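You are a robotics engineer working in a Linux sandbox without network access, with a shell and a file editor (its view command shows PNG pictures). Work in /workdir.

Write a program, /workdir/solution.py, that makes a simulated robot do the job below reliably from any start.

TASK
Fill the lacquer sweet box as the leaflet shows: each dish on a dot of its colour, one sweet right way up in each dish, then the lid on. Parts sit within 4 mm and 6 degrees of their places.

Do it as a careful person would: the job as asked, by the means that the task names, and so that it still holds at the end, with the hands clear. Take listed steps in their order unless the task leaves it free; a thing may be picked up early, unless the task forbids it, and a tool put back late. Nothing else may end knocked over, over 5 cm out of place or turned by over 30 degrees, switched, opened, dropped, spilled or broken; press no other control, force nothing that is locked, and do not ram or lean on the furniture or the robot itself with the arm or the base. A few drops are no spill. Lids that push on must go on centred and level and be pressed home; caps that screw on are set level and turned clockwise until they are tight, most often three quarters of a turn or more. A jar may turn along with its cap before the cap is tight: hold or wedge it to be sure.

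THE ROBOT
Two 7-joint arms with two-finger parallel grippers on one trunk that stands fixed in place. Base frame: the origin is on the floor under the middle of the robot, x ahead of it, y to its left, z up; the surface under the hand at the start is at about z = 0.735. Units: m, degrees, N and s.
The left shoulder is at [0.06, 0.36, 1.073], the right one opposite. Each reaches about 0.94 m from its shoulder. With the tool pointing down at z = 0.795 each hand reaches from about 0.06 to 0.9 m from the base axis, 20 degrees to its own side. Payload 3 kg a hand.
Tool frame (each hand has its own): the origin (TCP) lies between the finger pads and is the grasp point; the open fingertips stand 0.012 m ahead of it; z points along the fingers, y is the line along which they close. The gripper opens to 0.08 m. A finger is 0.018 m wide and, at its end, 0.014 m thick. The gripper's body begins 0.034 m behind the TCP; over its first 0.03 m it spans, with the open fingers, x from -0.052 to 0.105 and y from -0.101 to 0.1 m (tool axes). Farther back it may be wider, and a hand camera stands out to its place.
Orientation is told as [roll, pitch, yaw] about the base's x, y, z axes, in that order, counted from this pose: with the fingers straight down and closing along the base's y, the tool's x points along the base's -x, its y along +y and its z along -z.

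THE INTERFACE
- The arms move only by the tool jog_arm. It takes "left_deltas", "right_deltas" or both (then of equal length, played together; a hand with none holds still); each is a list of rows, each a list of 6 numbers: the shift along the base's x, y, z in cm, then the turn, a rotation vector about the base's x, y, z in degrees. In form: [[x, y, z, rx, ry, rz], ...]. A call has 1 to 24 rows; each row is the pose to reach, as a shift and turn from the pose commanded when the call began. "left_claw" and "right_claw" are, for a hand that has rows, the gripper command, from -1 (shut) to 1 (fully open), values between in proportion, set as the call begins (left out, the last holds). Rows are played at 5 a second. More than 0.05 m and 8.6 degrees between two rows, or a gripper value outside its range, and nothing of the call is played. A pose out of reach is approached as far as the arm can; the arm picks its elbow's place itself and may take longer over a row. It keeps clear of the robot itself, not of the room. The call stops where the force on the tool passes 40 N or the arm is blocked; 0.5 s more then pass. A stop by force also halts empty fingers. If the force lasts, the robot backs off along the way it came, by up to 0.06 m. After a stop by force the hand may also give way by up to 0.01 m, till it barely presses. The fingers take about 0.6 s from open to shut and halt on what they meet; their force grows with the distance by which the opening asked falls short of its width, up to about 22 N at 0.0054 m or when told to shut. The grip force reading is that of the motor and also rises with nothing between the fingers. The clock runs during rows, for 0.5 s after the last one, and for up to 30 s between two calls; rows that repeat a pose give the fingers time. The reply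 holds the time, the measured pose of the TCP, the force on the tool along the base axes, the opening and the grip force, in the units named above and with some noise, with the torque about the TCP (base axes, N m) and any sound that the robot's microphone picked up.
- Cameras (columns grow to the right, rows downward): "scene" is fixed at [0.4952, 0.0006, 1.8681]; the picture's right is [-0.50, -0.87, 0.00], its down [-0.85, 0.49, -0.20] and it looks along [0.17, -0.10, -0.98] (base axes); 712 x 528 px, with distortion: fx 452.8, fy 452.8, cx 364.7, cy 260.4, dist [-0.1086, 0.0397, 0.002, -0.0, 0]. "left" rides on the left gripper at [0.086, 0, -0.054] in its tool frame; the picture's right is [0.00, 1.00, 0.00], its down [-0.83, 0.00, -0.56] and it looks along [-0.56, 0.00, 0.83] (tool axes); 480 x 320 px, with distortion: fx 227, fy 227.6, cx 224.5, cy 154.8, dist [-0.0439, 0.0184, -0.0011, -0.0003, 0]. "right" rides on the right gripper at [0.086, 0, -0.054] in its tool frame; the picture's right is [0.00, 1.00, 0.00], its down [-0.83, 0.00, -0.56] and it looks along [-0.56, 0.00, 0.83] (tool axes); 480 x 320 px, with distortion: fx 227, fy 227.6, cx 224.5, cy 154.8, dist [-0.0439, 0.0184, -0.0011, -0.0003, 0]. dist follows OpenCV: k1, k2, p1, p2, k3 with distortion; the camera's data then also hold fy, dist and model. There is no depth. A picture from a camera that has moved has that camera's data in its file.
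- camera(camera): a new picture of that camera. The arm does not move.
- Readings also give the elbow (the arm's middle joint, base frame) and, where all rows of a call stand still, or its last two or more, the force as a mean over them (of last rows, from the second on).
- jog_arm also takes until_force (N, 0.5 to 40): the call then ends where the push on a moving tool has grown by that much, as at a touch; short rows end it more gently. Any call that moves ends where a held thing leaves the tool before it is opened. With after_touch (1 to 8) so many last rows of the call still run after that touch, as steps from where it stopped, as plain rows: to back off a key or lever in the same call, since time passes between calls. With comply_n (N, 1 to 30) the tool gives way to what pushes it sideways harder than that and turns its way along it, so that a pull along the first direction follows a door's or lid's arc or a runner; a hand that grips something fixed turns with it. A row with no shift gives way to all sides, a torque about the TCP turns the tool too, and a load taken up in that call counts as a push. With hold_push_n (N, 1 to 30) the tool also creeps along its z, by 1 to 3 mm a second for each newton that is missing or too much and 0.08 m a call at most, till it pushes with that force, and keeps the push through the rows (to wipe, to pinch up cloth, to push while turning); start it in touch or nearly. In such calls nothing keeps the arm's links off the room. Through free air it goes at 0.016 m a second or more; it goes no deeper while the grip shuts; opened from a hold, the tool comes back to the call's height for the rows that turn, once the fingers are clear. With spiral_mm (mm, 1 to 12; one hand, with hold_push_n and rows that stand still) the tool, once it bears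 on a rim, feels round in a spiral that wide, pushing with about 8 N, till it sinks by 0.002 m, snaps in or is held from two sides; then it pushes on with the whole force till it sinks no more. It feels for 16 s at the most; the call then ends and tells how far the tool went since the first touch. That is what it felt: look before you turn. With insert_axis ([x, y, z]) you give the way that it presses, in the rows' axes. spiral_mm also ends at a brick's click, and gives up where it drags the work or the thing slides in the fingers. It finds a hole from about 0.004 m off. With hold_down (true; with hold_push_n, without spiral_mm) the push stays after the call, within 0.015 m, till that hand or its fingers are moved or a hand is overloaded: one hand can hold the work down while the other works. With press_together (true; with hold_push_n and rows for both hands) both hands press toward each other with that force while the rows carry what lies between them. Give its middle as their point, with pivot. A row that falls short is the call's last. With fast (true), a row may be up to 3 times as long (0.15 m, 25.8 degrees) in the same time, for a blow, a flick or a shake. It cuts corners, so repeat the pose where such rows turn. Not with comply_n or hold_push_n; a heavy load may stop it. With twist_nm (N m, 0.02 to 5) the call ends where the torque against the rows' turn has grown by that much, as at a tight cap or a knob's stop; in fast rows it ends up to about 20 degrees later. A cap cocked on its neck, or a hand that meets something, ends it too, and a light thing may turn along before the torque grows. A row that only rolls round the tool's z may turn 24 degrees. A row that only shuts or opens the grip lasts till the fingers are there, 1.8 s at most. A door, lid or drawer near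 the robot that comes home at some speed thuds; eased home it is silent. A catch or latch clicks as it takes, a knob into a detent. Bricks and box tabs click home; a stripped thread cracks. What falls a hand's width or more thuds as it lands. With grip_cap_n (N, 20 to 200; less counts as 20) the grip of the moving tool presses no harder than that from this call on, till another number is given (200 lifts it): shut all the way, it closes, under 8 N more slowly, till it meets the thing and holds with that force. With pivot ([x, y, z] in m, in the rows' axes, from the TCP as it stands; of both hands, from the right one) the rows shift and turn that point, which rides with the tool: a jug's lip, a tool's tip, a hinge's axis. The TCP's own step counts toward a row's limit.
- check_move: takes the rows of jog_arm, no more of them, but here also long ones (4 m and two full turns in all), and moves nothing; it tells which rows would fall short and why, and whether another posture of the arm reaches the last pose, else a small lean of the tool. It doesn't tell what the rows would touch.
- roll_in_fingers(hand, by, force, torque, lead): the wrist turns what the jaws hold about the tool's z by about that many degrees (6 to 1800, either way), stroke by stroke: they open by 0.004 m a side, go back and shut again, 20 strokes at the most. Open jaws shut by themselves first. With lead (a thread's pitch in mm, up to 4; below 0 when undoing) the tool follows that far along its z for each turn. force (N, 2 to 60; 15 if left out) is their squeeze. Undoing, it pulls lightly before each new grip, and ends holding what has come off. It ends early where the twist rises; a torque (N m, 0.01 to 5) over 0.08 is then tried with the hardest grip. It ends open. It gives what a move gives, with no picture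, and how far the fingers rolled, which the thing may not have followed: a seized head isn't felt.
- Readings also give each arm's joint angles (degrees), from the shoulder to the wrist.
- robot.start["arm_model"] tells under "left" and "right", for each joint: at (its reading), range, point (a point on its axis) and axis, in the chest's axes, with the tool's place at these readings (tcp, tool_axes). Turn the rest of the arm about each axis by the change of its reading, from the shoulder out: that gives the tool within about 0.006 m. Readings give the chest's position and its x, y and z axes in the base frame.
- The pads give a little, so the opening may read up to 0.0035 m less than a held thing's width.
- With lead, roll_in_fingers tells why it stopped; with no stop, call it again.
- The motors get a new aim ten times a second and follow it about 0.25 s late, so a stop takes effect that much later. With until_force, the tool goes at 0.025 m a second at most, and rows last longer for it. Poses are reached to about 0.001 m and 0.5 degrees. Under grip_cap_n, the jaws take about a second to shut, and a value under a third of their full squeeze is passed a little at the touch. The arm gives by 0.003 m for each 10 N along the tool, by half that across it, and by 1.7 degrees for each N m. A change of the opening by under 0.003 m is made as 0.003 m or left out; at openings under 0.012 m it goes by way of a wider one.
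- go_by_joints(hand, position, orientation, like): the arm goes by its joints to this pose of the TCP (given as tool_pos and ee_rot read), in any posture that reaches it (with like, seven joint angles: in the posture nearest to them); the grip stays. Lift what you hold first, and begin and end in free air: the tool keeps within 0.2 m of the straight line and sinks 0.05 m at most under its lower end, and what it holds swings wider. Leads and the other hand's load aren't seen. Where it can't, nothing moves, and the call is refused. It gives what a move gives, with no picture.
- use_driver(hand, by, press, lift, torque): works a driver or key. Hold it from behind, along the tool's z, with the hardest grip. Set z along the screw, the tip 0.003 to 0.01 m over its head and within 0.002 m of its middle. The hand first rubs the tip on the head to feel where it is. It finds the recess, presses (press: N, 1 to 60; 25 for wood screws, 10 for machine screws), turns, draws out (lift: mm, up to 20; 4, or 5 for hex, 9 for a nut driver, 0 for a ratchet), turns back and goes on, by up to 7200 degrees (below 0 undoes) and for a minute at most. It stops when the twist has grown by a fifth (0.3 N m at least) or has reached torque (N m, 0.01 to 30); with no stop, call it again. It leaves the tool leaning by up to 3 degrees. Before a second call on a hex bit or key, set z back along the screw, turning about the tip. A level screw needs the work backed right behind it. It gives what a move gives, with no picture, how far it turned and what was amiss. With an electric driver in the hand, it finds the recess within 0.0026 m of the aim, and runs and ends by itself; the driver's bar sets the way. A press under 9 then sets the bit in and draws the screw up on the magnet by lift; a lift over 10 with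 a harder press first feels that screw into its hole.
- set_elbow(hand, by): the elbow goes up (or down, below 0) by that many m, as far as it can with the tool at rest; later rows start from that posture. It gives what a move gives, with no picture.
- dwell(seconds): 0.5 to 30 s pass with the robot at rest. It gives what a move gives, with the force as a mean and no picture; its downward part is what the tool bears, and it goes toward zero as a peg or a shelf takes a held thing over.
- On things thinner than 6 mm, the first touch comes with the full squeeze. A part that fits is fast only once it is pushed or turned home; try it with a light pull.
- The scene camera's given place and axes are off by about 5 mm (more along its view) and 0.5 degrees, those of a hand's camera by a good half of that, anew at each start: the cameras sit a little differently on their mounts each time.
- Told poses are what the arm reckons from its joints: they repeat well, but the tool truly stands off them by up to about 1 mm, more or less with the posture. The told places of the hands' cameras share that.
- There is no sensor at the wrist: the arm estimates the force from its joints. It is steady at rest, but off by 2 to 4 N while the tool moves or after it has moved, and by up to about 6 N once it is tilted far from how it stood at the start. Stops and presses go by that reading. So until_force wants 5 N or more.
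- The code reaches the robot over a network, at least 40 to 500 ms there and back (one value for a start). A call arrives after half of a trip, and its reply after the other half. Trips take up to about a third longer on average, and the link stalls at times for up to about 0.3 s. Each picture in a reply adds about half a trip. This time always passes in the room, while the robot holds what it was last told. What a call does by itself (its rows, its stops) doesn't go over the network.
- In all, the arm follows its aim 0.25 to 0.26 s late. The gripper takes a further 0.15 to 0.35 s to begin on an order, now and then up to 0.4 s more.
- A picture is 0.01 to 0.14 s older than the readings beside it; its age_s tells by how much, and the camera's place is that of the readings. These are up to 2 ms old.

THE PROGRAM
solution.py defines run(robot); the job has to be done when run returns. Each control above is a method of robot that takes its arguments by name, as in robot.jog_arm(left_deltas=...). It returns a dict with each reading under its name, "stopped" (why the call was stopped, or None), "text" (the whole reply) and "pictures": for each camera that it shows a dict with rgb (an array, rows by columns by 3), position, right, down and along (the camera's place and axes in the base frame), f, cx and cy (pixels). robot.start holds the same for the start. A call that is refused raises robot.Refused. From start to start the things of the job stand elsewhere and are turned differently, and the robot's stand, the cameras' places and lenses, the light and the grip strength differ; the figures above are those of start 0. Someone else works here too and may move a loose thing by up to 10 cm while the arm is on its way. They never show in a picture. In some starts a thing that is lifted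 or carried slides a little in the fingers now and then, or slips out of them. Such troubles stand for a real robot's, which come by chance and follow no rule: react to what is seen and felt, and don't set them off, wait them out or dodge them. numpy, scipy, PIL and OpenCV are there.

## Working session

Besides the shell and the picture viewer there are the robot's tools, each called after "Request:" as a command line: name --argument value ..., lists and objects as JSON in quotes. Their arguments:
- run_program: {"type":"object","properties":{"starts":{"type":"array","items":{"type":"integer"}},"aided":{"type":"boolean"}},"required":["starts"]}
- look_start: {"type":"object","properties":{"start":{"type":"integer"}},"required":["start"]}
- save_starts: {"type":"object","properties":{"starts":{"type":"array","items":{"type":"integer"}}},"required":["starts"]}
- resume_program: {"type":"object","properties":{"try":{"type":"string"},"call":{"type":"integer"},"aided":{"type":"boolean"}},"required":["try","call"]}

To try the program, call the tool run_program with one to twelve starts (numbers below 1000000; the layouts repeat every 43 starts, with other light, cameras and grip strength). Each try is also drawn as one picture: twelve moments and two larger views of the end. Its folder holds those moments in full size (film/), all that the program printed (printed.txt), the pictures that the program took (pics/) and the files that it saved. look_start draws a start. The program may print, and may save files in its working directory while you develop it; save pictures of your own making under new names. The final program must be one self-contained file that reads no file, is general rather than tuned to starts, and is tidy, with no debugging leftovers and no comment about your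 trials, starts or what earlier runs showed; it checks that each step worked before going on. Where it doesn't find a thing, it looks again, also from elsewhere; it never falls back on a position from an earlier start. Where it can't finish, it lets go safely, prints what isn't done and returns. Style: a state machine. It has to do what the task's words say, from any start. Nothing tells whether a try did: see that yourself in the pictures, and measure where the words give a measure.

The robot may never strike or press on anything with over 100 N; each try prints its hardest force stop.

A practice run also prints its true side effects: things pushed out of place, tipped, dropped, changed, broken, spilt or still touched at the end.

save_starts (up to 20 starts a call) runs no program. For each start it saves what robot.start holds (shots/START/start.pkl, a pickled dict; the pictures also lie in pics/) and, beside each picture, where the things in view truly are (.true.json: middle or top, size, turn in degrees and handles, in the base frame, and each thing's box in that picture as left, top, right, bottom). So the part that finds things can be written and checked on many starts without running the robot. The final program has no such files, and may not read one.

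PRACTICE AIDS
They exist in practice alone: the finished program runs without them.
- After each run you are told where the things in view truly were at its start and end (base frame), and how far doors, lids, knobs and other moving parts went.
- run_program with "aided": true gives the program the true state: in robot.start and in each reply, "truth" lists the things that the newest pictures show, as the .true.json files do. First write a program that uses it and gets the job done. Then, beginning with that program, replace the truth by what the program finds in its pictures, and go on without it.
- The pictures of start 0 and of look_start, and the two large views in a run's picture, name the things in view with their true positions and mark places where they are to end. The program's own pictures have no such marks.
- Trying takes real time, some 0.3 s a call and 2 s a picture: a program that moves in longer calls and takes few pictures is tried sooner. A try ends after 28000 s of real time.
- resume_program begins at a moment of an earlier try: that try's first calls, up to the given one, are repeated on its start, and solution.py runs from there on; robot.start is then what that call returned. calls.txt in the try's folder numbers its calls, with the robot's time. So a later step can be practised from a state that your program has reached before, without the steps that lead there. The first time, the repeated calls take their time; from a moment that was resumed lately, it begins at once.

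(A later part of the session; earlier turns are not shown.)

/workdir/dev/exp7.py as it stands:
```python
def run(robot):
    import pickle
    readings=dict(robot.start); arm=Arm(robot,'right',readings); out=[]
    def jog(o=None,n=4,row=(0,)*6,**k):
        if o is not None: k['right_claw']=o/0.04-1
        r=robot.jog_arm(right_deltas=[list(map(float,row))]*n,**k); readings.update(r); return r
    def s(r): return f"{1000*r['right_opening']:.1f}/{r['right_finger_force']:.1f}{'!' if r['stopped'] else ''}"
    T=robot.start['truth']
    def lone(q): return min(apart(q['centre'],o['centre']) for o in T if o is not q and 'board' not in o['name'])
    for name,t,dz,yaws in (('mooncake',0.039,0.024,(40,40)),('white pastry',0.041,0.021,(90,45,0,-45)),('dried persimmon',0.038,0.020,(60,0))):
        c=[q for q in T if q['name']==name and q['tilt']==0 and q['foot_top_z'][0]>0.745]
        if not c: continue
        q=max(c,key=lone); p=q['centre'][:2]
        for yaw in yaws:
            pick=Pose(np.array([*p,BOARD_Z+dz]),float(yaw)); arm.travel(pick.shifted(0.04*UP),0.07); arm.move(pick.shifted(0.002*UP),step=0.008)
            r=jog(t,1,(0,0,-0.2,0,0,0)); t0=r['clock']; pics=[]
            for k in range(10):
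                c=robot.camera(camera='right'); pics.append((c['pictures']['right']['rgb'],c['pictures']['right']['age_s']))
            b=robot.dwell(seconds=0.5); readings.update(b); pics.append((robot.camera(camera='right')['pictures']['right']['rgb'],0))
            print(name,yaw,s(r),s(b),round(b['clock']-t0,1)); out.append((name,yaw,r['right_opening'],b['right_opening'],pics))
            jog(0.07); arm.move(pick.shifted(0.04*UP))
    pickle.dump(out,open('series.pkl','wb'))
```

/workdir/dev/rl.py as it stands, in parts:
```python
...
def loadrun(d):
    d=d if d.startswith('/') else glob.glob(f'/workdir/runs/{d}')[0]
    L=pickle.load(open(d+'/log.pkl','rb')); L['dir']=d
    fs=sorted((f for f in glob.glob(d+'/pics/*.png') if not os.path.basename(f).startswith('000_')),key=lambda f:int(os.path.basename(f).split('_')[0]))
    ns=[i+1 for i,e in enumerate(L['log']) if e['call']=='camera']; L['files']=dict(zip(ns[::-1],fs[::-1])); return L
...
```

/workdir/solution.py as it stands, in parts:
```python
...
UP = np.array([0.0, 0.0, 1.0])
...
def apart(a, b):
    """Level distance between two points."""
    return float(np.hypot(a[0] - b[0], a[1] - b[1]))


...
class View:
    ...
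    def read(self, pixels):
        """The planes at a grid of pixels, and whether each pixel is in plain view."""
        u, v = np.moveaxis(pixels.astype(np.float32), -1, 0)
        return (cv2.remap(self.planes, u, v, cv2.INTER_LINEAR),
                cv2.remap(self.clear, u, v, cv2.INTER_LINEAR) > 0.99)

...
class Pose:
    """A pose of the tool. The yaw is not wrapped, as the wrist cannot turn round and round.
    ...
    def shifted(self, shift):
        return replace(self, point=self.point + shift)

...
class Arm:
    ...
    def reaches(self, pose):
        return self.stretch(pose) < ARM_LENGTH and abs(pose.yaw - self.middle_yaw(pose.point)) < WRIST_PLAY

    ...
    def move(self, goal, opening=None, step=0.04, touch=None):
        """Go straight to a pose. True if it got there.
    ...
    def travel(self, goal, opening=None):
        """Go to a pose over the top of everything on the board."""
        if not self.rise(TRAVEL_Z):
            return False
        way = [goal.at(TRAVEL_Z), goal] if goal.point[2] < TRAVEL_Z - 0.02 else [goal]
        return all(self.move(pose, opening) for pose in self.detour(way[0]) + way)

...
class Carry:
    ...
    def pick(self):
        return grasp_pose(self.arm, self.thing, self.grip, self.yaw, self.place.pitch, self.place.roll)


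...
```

View /tmp/a.png

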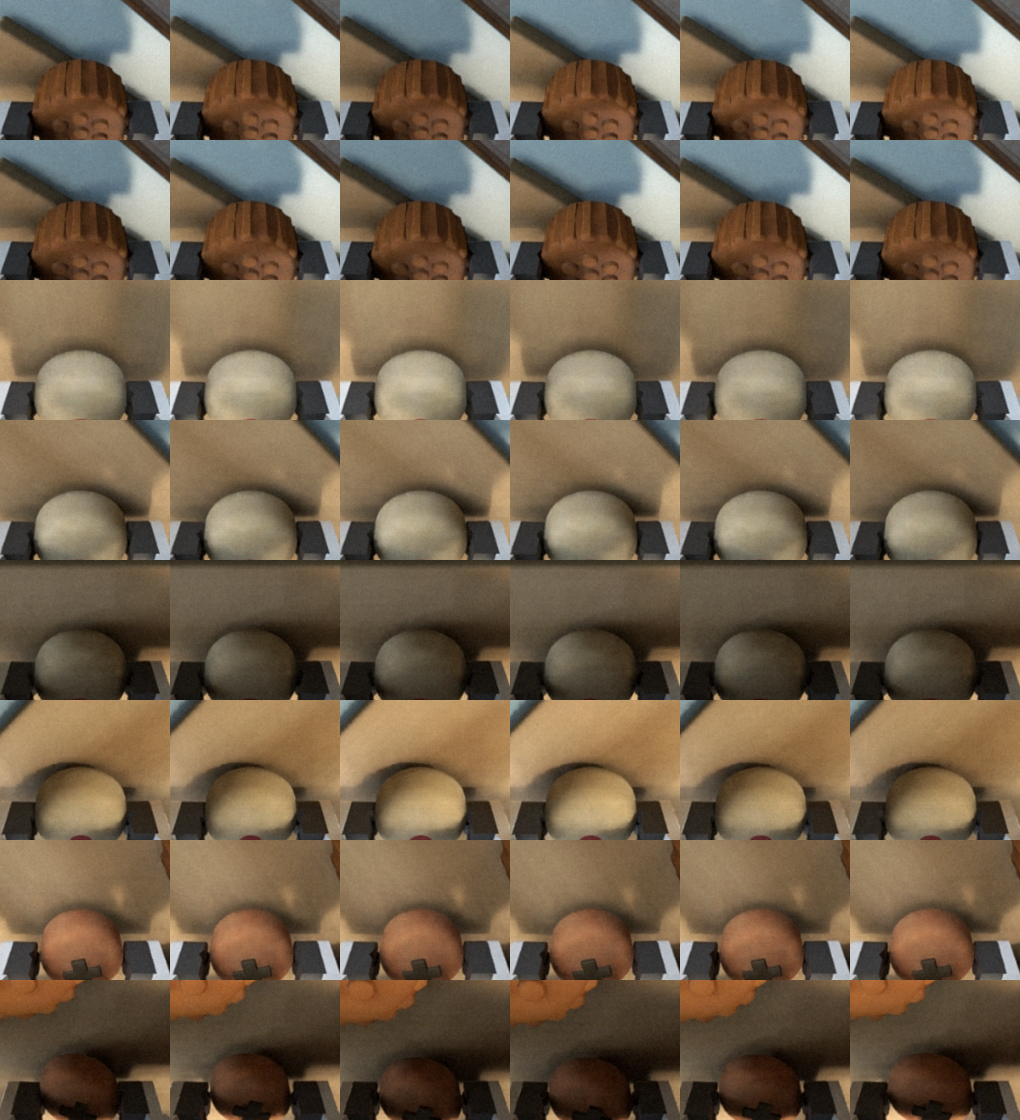

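```bash
cd /workdir; python - <<'EOF'
s=open('dev/exp7.py').read()
s=s.replace("arm.move(pick.shifted(0.002*UP),step=0.008)","arm.move(pick,0.08,step=0.008); sg=-sg")
s=s.replace("out=[]","out=[]; sg=1")
s=s.replace("r=jog(t,1,(0,0,-0.2,0,0,0)); t0","tb=readings['clock']; r=jog(t,1,left_deltas=[[0,0,2.0*sg,0,0,0]]); t0")
s=s.replace("round(b['clock']-t0,1))","round(t0-tb,1),round(b['clock']-t0,1))").replace("range(10)","range(14)")
s=s.replace("(40,40)","(40,40,40)").replace("(60,0)","(60,0)")
open('dev/exp7.py','w').write(s)
EOF
cat src/p[1-3].py dev/exp7.py > solution.py
```

```text
(no output)
```

Request:
run_program --starts '[23]' --aided true

```text
start 23: the program ran to its end; ended at 113 s after 206 calls; force stops 0; side effects: sb cake7 broken; picture: runs/031_start23/film.png
truly, at the start (base frame, m): pink fan dish middle [0.806, 0.142, 0.761], turned -90.0 degrees; mooncake middle [0.53, -0.36, 0.759], turned 58.0 degrees; green fan dish middle [0.804, -0.012, 0.761], turned 124.0 degrees; white pastry middle [0.572, -0.205, 0.759], turned -90.0 degrees; pink fan dish middle [0.701, 0.0, 0.761], turned -90.0 degrees; mooncake middle [0.526, -0.63, 0.759], turned -108.0 degrees; green fan dish middle [0.701, 0.142, 0.761], turned -90.0 degrees; white pastry middle [0.568, -0.45, 0.759], turned 71.0 degrees; pink fan dish middle [0.588, 0.174, 0.761], turned 26.0 degrees; mooncake middle [0.572, -0.278, 0.759], turned -90.0 degrees; green fan dish middle [0.596, 0.0, 0.761], turned -90.0 degrees; white pastry middle [0.582, -0.711, 0.747], turned 119.0 degrees; yellow six-sided dish middle [0.562, -0.136, 0.761], turned -7.0 degrees; dried persimmon middle [0.599, -0.341, 0.757], turned -103.0 degrees; lacquer lid middle [0.742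, -0.535, 0.768], turned -90.0 degrees; sweet box board middle [0.69, -0.23, 0.741], turned -90.0 degrees
truly, at the end (base frame, m): pink fan dish middle [0.806, 0.142, 0.761], turned -90.0 degrees; mooncake middle [0.53, -0.36, 0.759], turned 58.0 degrees; green fan dish middle [0.804, -0.012, 0.761], turned 124.0 degrees; white pastry middle [0.572, -0.205, 0.759], turned -90.0 degrees; pink fan dish middle [0.701, 0.0, 0.761], turned -90.0 degrees; mooncake middle [0.526, -0.63, 0.759], turned -108.0 degrees; green fan dish middle [0.701, 0.142, 0.761], turned -90.0 degrees; white pastry middle [0.567, -0.45, 0.759], turned 71.0 degrees; pink fan dish middle [0.588, 0.174, 0.761], turned 26.0 degrees; mooncake middle [0.561, -0.275, 0.759], turned -94.0 degrees; green fan dish middle [0.596, 0.0, 0.761], turned -90.0 degrees; white pastry middle [0.582, -0.711, 0.747], turned 119.0 degrees; yellow six-sided dish middle [0.562, -0.136, 0.761], turned -7.0 degrees; dried persimmon middle [0.6, -0.34, 0.757], turned -103.0 degrees; lacquer lid middle [0.742, -0.535, 0.768], turned -90.0 degrees; sweet box board middle [0.69, -0.23, 0.741], turned -90.0 degrees
mooncake 40 40.1/9.9 40.1/9.9 1.4 2.2
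mooncake 40 40.0/10.5 40.0/10.2 1.2 2.2
mooncake 40 39.6/15.7 40.0/9.4 1.3 2.4
white pastry 90 40.1/1.7! 40.1/1.4 1.3 2.2
white pastry 45 33.5/10.1! 41.0/0.6 1.3 2.2
white pastry 0 40.0/1.8! 39.8/1.5 1.2 2.2
white pastry -45 39.8/1.4! 39.8/1.8 1.4 2.2
dried persimmon 60 37.4/14.4! 37.4/13.9 1.2 2.3
dried persimmon 0 32.6/19.2! 38.3/0.0 1.5 2.2
```

```bash
cd /workdir; python - <<'EOF'
s=open('dev/exp7.py').read()
s=s.replace("arm.move(pick,0.08,step=0.008); sg=-sg","arm.move(pick.shifted(0.008*UP),0.072,step=0.008)")
s=s.replace("r=jog(t,1,left_deltas=[[0,0,2.0*sg,0,0,0]])","r=jog(t,1,(0,0,-0.8,0,0,0))")
open('dev/exp7.py','w').write(s)
EOF
cat src/p[1-3].py dev/exp7.py > solution.py
```

```text
(no output)
```

Request:
run_program --starts '[23]' --aided true

```text
start 23: the program ran to its end; ended at 110 s after 206 calls; force stops 0; side effects: sb cake7 broken; picture: runs/032_start23/film.png
truly, at the start (base frame, m): pink fan dish middle [0.806, 0.142, 0.761], turned -90.0 degrees; mooncake middle [0.53, -0.36, 0.759], turned 58.0 degrees; green fan dish middle [0.804, -0.012, 0.761], turned 124.0 degrees; white pastry middle [0.572, -0.205, 0.759], turned -90.0 degrees; pink fan dish middle [0.701, 0.0, 0.761], turned -90.0 degrees; mooncake middle [0.526, -0.63, 0.759], turned -108.0 degrees; green fan dish middle [0.701, 0.142, 0.761], turned -90.0 degrees; white pastry middle [0.568, -0.45, 0.759], turned 71.0 degrees; pink fan dish middle [0.588, 0.174, 0.761], turned 26.0 degrees; mooncake middle [0.572, -0.278, 0.759], turned -90.0 degrees; green fan dish middle [0.596, 0.0, 0.761], turned -90.0 degrees; white pastry middle [0.582, -0.711, 0.747], turned 119.0 degrees; yellow six-sided dish middle [0.562, -0.136, 0.761], turned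 -7.0 degrees; dried persimmon middle [0.599, -0.341, 0.757], turned -103.0 degrees; lacquer lid middle [0.742, -0.535, 0.768], turned -90.0 degrees; sweet box board middle [0.69, -0.23, 0.741], turned -90.0 degrees
truly, at the end (base frame, m): pink fan dish middle [0.806, 0.142, 0.761], turned -90.0 degrees; mooncake middle [0.53, -0.36, 0.759], turned 58.0 degrees; green fan dish middle [0.804, -0.012, 0.761], turned 124.0 degrees; white pastry middle [0.572, -0.205, 0.759], turned -90.0 degrees; pink fan dish middle [0.701, 0.0, 0.761], turned -90.0 degrees; mooncake middle [0.526, -0.63, 0.759], turned -108.0 degrees; green fan dish middle [0.701, 0.142, 0.761], turned -90.0 degrees; white pastry middle [0.568, -0.45, 0.759], turned 71.0 degrees; pink fan dish middle [0.588, 0.174, 0.761], turned 26.0 degrees; mooncake middle [0.572, -0.278, 0.759], turned -90.0 degrees; green fan dish middle [0.596, 0.0, 0.761], turned -90.0 degrees; white pastry middle [0.582, -0.711, 0.747], turned 119.0 degrees; yellow six-sided dish middle [0.562, -0.136, 0.761], turned -7.0 degrees; dried persimmon middle [0.598, -0.341, 0.757], turned -103.0 degrees; lacquer lid middle [0.742, -0.535, 0.768], turned -90.0 degrees; sweet box board middle [0.69, -0.23, 0.741], turned -90.0 degrees
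mooncake 40 40.0/10.2 40.0/10.6 1.2 2.2
mooncake 40 39.4/16.5 40.1/10.0 1.3 2.2
mooncake 40 40.1/10.0 40.1/9.9 1.3 2.3
white pastry 90 39.6/2.0! 39.4/1.6 1.1 2.1
white pastry 45 40.9/0.9! 40.9/1.6 1.4 2.1
white pastry 0 39.4/2.0! 39.4/1.7 1.2 2.2
white pastry -45 40.9/1.1! 40.9/0.9 1.4 2.5
dried persimmon 60 38.2/7.7! 38.2/7.9 1.3 2.2
dried persimmon 0 32.8/19.7! 37.6/0.2 1.4 2.2
```

```bash
cd /workdir/dev; cat > kest.py <<'EOF'
from rl import *
for p in sorted(sum((glob.glob('/workdir/runs/'+a) for a in sys.argv[1:]),[])):
    if not os.path.exists(p+'/log.pkl'): continue
    L=loadrun(p); ask=None; free=[]; R={39:[],38:[],0:[]}
    for e in L['log']:
        if e['call']=='jog_arm' and 'reply' in e and 'right_deltas' in e['kw']:
            r=e['reply']; c=e['kw'].get('right_claw')
            if c is not None: ask=round((c+1)*40,1)
            if ask in(62,50,51,55,12): free.append(1000*r['right_opening']-ask)
            if ask in R and r['right_finger_force']>1.5: R[ask].append((1000*r['right_opening'],r['right_finger_force']))
    b=np.median(free); s=f'{os.path.basename(p):14} bias {np.mean(np.clip(free,-1,1)):+.2f}'
    for a in (39,38,0):
        if R[a]:
            o,f=np.median(R[a],0); s+=f' | {a}: {o:.1f}/{f:4.1f}'+(f' k {f/(o-b-a):.1f}' if a else '')
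    print(s)
EOF
python kest.py '026_*' '028_*' '022_*'
```

```text
022_start10    bias -0.65
022_start14    bias -0.59 | 0: 0.0/20.8
022_start2     bias -0.38 | 39: 40.6/ 6.2 k 3.3 | 38: 40.0/ 6.5 k 2.8 | 0: 27.0/33.0
022_start25    bias -0.37 | 39: 40.6/ 8.4 k 4.4 | 38: 39.5/ 9.9 k 5.5 | 0: 27.0/27.1
022_start27    bias -0.48
022_start3     bias -0.38
022_start33    bias -0.38 | 39: 40.5/ 6.4 k 3.8 | 38: 40.1/ 8.8 k 3.8 | 0: 26.9/37.8
022_start35    bias -0.30 | 39: 40.5/ 7.7 k 4.5 | 38: 39.8/ 9.4 k 4.7 | 0: 26.7/44.1
022_start4     bias -0.41 | 39: 40.7/ 7.2 k 3.6 | 38: 39.8/ 8.4 k 4.0 | 0: 26.8/38.2
022_start42    bias -0.31 | 39: 40.9/ 7.5 k 3.8 | 38: 40.3/ 8.9 k 3.7 | 0: 26.7/43.0
022_start5     bias -0.33 | 39: 40.9/ 6.5 k 3.2 | 38: 40.1/ 7.2 k 3.3 | 0: 26.9/31.9
022_start6     bias -0.39 | 39: 40.8/ 6.8 k 3.1 | 38: 40.1/ 8.1 k 3.3 | 0: 27.2/21.0
026_start10    bias -0.34 | 39: 40.2/ 9.9 k 7.1 | 38: 39.2/ 8.2 k 5.9 | 0: 26.8/31.9
026_start12    bias -0.34 | 39: 40.5/ 7.3 k 4.3 | 38: 39.5/ 8.7 k 5.1 | 0: 27.0/32.1
026_start13    bias -0.43 | 39: 40.6/ 7.0 k 3.9 | 38: 39.7/10.1 k 5.3 | 0: 26.9/38.0
026_start14    bias -0.28 | 39: 40.3/ 7.4 k 4.9 | 38: 39.6/ 8.2 k 4.6 | 0: 0.0/21.3
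026_start15    bias -0.28 | 39: 40.2/10.4 k 7.4 | 38: 39.3/10.2 k 6.8 | 0: 26.9/35.9
026_start18    bias -0.33 | 39: 40.9/ 6.1 k 2.9 | 38: 40.1/ 7.2 k 3.1 | 0: 27.0/29.1
026_start19    bias -0.37 | 39: 40.7/ 6.5 k 3.4 | 38: 39.7/ 8.8 k 4.6 | 0: 27.0/31.9
026_start27    bias -0.58
026_start3     bias -0.46
026_start31    bias -0.41 | 39: 40.8/ 7.1 k 3.2 | 38: 39.8/ 8.6 k 3.9 | 0: 26.9/32.1
026_start36    bias -0.34 | 39: 40.9/ 5.4 k 2.6 | 38: 40.3/ 7.6 k 3.0 | 0: 27.1/20.1
026_start40    bias -0.43 | 39: 41.0/ 5.5 k 2.4 | 38: 40.7/ 6.8 k 2.3 | 0: 27.0/26.8
028_start20    bias -0.13 | 39: 40.6/ 7.1 k 4.2 | 38: 40.3/ 8.8 k 3.6 | 0: 0.0/20.4
028_start21    bias -0.08 | 39: 40.6/ 6.5 k 4.1 | 38: 39.7/11.1 k 6.6 | 0: 26.7/42.0
028_start22    bias +0.02 | 39: 41.1/ 6.4 k 3.2 | 38: 40.2/ 6.8 k 3.2 | 0: 27.0/31.1
028_start23    bias -0.12 | 39: 40.0/10.4 k 9.5 | 38: 37.6/ 4.9 k -16.3 | 0: 26.3/44.9
028_start24    bias -0.11 | 39: 40.8/ 6.9 k 3.8 | 38: 39.6/ 8.0 k 5.0 | 0: 27.0/26.1
028_start26    bias -0.04 | 39: 40.7/ 9.7 k 5.4 | 38: 39.9/ 9.5 k 4.8 | 0: 27.0/36.0
028_start27    bias -0.11 | 39: 40.5/ 8.8 k 5.5 | 38: 39.4/11.2 k 7.5 | 0: 26.9/41.9
028_start28    bias -0.06 | 39: 40.8/ 7.9 k 4.4 | 38: 40.0/ 8.8 k 4.4 | 0: 26.8/42.0
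028_start29    bias -0.03 | 39: 40.6/ 6.5 k 3.8 | 38: 40.3/ 8.1 k 3.4 | 0: 26.9/33.9
028_start3     bias -0.16 | 39: 40.8/ 6.8 k 3.7
028_start30    bias -0.10 | 39: 40.5/ 7.6 k 4.5 | 38: 39.7/ 8.0 k 4.2 | 0: 26.7/42.9
028_start32    bias -0.01 | 39: 40.5/ 7.9 k 4.9 | 38: 39.8/ 7.7 k 4.1 | 0: 27.0/24.9
```

```bash
cd /workdir; cat > dev/exp8.py <<'EOF'
def run(robot):
    import os,fcntl
    with open('/tmp/exp_counter','a+') as f:
        fcntl.flock(f,fcntl.LOCK_EX); f.seek(0); idx=len(f.read()); f.write('x')
    readings=dict(robot.start); arm=Arm(robot,'right',readings)
    def jog(o=None,n=4,row=(0,)*6,**k):
        if o is not None: k['right_claw']=o/0.04-1
        r=robot.jog_arm(right_deltas=[list(map(float,row))]*n,**k); readings.update(r); return r
    def s(r): return f"{1000*r['right_opening']:.1f}/{r['right_finger_force']:.1f}{'!' if r['stopped'] else ''}"
    T=robot.start['truth']
    def lone(q): return min(apart(q['centre'],o['centre']) for o in T if o is not q and 'board' not in o['name'])
    def level(name): return sorted([q for q in T if q['name']==name and q['tilt']==0 and arm.reaches(Pose(np.array(q['centre']),20.0))],key=lone,reverse=True)
    for name,k,yaws,seq in PLANS[idx%len(PLANS)]:
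        c=level(name)
        if k>=len(c): continue
        q=c[k]; p=q['centre'][:2]; out=[]
        for yaw in yaws:
            pick=Pose(np.array([*p,q['foot_top_z'][0]+0.021]),float(yaw)); arm.travel(pick.shifted(0.04*UP),seq[0]/1000); arm.move(pick,step=0.008); o=[]
            for t in seq[1:]:
                o.append(s(jog(abs(t)/1000,**({'grip_cap_n':20} if t<0 else {}))))
            b=robot.dwell(seconds=0.7); readings.update(b); out.append('>'.join(o+[s(b)]))
            jog(0.056,2,grip_cap_n=200); arm.move(pick.shifted(0.04*UP))
        print(name[-9:],k,seq,' | '.join(out))
PE,PA,MO='dried persimmon','white pastry','mooncake'
EOF
cat > /tmp/plans.py <<'EOF'
PLANS=[[(PE,0,(90,30,-30),(62,-38)),(PA,0,(90,),(62,33)),(PA,1,(90,),(62,30)),(PA,2,(90,),(62,27)),(MO,0,(40,40,40),(62,-39))],
 [(PE,0,(90,30,-30),(62,39)),(MO,0,(40,40,40),(62,39.5)),(MO,0,(40,40,40),(56,39)),(MO,0,(40,40,40),(50,39))],
 [(PE,0,(90,30,-30),(62,42)),(PA,0,(90,45,0,-45),(62,42.5)),(PA,1,(90,45,0,-45),(50,41.5))],
 [(PE,0,(90,30,-30),(50,38)),(PA,0,(90,45,0,-45),(56,41.5)),(PA,1,(90,45,0,-45),(47,41.5))]]
EOF
rm -f /tmp/exp_counter; cat src/p[1-3].py dev/exp8.py /tmp/plans.py > solution.py
```

```text
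(no output)
```

Request:
run_program --starts '[23,23,23,23]' --aided true

```text
start 23: the program ran to its end; ended at 110 s after 71 calls; force stops 0; side effects: sb cake2 broken; sb cake4 broken; sb cake6 broken; picture: runs/033_start23/film.png
truly, at the start (base frame, m): pink fan dish middle [0.806, 0.142, 0.761], turned -90.0 degrees; mooncake middle [0.53, -0.36, 0.759], turned 58.0 degrees; green fan dish middle [0.804, -0.012, 0.761], turned 124.0 degrees; white pastry middle [0.572, -0.205, 0.759], turned -90.0 degrees; pink fan dish middle [0.701, 0.0, 0.761], turned -90.0 degrees; mooncake middle [0.526, -0.63, 0.759], turned -108.0 degrees; green fan dish middle [0.701, 0.142, 0.761], turned -90.0 degrees; white pastry middle [0.568, -0.45, 0.759], turned 71.0 degrees; pink fan dish middle [0.588, 0.174, 0.761], turned 26.0 degrees; mooncake middle [0.572, -0.278, 0.759], turned -90.0 degrees; green fan dish middle [0.596, 0.0, 0.761], turned -90.0 degrees; white pastry middle [0.582, -0.711, 0.747], turned 119.0 degrees; yellow six-sided dish middle [0.562, -0.136, 0.761], turned -7.0 degrees; dried persimmon middle [0.599, -0.341, 0.757], turned -103.0 degrees; lacquer lid middle [0.742, -0.535, 0.768], turned -90.0 degrees; sweet box board middle [0.69, -0.23, 0.741], turned -90.0 degrees
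truly, at the end (base frame, m): pink fan dish middle [0.806, 0.142, 0.761], turned -90.0 degrees; mooncake middle [0.53, -0.36, 0.759], turned 58.0 degrees; green fan dish middle [0.804, -0.012, 0.761], turned 124.0 degrees; pink fan dish middle [0.701, 0.0, 0.761], turned -90.0 degrees; mooncake middle [0.526, -0.63, 0.759], turned -108.0 degrees; green fan dish middle [0.701, 0.142, 0.761], turned -90.0 degrees; white pastry middle [0.568, -0.449, 0.759], turned 65.0 degrees; pink fan dish middle [0.588, 0.174, 0.761], turned 26.0 degrees; mooncake middle [0.572, -0.278, 0.759], turned -90.0 degrees; green fan dish middle [0.596, 0.0, 0.761], turned -90.0 degrees; white pastry middle [0.582, -0.711, 0.747], turned 118.0 degrees; yellow six-sided dish middle [0.562, -0.136, 0.761], turned -7.0 degrees; lacquer lid middle [0.742, -0.535, 0.768], turned -90.0 degrees; four-bamboo tile middle [0.63, 0.46, 0.74], turned -1.0 degrees; three-dot tile middle [0.661, 0.46, 0.74], turned 1.0 degrees; four-dot tile middle [0.6, 0.46, 0.74], turned -1.0 degrees
persimmon 0 (62, -38) 39.2/11.1>39.2/10.6 | 38.9/9.9>38.9/10.0 | 39.2/10.0>39.2/9.9
te pastry 0 (62, 33) 31.9/8.4!>31.9/8.0
te pastry 1 (62, 30) 28.6/9.6!>28.6/8.9
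te pastry 2 (62, 27) 27.2/0.4!>27.4/1.0
mooncake 0 (62, -39) 40.0/10.0>40.0/9.9 | 40.0/10.1>40.0/9.5 | 40.0/10.3>40.0/10.2
```

```bash
cd /workdir; cat build.sh; wc -l src/*.py; cat src/p1.py
```

```text
#!/bin/bash
cd /workdir
if [ "$1" = final ]; then cat src/p[1-9].py > solution.py; else cat src/p[1-9].py dev/shim.py > solution.py; fi
python -c "import ast;ast.parse(open('/workdir/solution.py').read())" && wc -l solution.py
  152 src/p1.py
  432 src/p2.py
  431 src/p3.py
  406 src/p4.py
 1421 total
"""Fill the lacquer sweet box: seven dishes, one sweet in each, then the lid.

Units are metres and degrees, in the base frame. The pose of a thing is that of
the middle of its top face; a fan dish's x axis points to its wide side.
"""
from copy import copy
from dataclasses import dataclass, field, replace
from itertools import product

import cv2
import numpy as np
from scipy.spatial.transform import Rotation

# ---------------------------------------------------------------- the things

TABLE_Z = 0.735
BOARD_Z = 0.747
BOX_FLOOR_Z = 0.753
DISH_FLOOR = 0.003
DOT_RADIUS, DOT_RING, DOT_DEPTH = 0.0122, 0.0679, 0.0393
FAN_RING = 0.0647                   # from the box's middle to a seated fan dish's
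SEAT_DEPTH = 0.012                  # from the box's rim down to a seated dish's
BOARD_HALF = np.array([0.17, 0.45])

DISHES = ("yellow", "pink", "green")
SWEETS = ("mooncake", "pastry", "persimmon")
FILLING = {"pink": "mooncake", "green": "pastry", "yellow": "persimmon"}

HEIGHT = {"board": 0.012, "box": 0.046, "lid": 0.016, "yellow": 0.028, "pink": 0.028,
          "green": 0.028, "mooncake": 0.024, "pastry": 0.025, "persimmon": 0.021}
RADIUS = {"mooncake": 0.0214, "pastry": 0.0219, "persimmon": 0.022}
# Radii of a sweet's upper and lower edge.
ROUNDING = {"mooncake": (0.005, 0.0037), "pastry": (0.0135, 0.0087), "persimmon": (0.01, 0.0087)}
TAPER = {"box": 0.0, "lid": -0.0023, "yellow": 0.0018, "pink": 0.0018, "green": 0.0018}
SYMMETRY = {"board": 180, "box": 120, "lid": 60, "yellow": 60, "pink": 360, "green": 360}
UP = np.array([0.0, 0.0, 1.0])


def heading(angle):
    """Level unit vectors at these angles from the x axis."""
    a = np.radians(angle)
    return np.stack([np.cos(a), np.sin(a), np.zeros_like(a)], -1)


def about(axis, angle):
    return Rotation.from_euler(axis, angle, degrees=True).as_matrix()


def turned(vector):
    return Rotation.from_rotvec(vector).as_matrix()


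def wrap(angle, period=360.0, middle=0.0):
    return (angle - middle + period / 2) % period - period / 2 + middle


def unit(v):
    return v / (np.linalg.norm(v, axis=-1, keepdims=True) + 1e-12)


def apart(a, b):
    """Level distance between two points."""
    return float(np.hypot(a[0] - b[0], a[1] - b[1]))


def at_height(point, z):
    return np.array([point[0], point[1], z])


class Polygon:
    """A convex outline, given by the direction and the distance of each side."""

    def __init__(self, angles, distances, wall=0.0):
        self.angles = np.array(angles, float)
        self.normals = heading(self.angles)
        self.distances = np.array(distances, float)
        self.wall = wall

    def corners(self, inset=0.0, z=0.0):
        """Corner k is where side k begins."""
        n, d = self.normals[:, :2], self.distances - inset
        return np.array([[*np.linalg.solve([n[k - 1], n[k]], [d[k - 1], d[k]]), z]
                         for k in range(len(d))])

    def outside(self, points):
        """How far the points lie beyond the outline; negative within it."""
        return (points @ self.normals.T - self.distances).max(-1)


SIX = np.arange(6) * 60.0
FAN = Polygon([0, 120, 180, 240], [0.03215, 0.03155, 0.03215, 0.03155], 0.00265)
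SHAPE = {"pink": FAN, "green": FAN,
         "yellow": Polygon(SIX, [0.0304] * 6, 0.0026),
         "box": Polygon(SIX, [0.10255] * 6, 0.0047),
         "lid": Polygon(SIX, [0.1072] * 6),
         "board": Polygon([0, 90, 180, 270], np.tile(BOARD_HALF, 2))}


@dataclass(eq=False)
class Thing:
    kind: str
    top: np.ndarray
    axes: np.ndarray = field(default_factory=lambda: np.eye(3))
    match: float = 0.0      # share of the outline in view that a picture confirmed
    shown: float = 0.0      # share of the outline that was in view
    evidence: float = 0.0   # number of outline points confirmed

    @property
    def yaw(self):
        return float(np.degrees(np.arctan2(self.axes[1, 0], self.axes[0, 0])))

    @property
    def tilt(self):
        return float(np.degrees(np.arccos(min(1.0, self.axes[2, 2]))))

    @property
    def middle(self):
        return self.top - self.axes[:, 2] * HEIGHT[self.kind] / 2

    @property
    def foot(self):
        return self.top - self.axes[:, 2] * HEIGHT[self.kind]

    def to_base(self, points):
        return self.top + np.asarray(points) @ self.axes.T

    def to_own(self, points):
        return (np.asarray(points) - self.top) @ self.axes

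    def outside(self, points):
        """Level distance of the points from the thing; negative over it."""
        points = np.asarray(points)
        if self.kind in SWEETS:
            return np.linalg.norm((points - self.middle)[..., :2], axis=-1) - RADIUS[self.kind]
        return SHAPE[self.kind].outside((points - self.top) @ about("z", self.yaw))

    def hull(self):
        """Points whose convex hull holds the thing."""
        ring = (RADIUS[self.kind] * heading(np.arange(0, 360, 30)) if self.kind in SWEETS
                else SHAPE[self.kind].corners())
        return self.to_base(np.vstack([ring, ring - UP * HEIGHT[self.kind]]))


def standing(kind, point, yaw=0.0, support=BOARD_Z):
    return Thing(kind, at_height(point, support + HEIGHT[kind]), about("z", yaw))


# Colour and place of the dot in each slot of the box, whose x axis points to a green one.
DOTS = [("yellow", np.zeros(3))] + [(("green", "pink")[k % 2], DOT_RING * heading(SIX[k])) for k in range(6)]
# The seated dishes, in the box's frame.
SEATS = [Thing(colour, at_height(place * FAN_RING / DOT_RING, -SEAT_DEPTH), about("z", SIX[slot - 1]))
         for slot, (colour, place) in enumerate(DOTS)]
```

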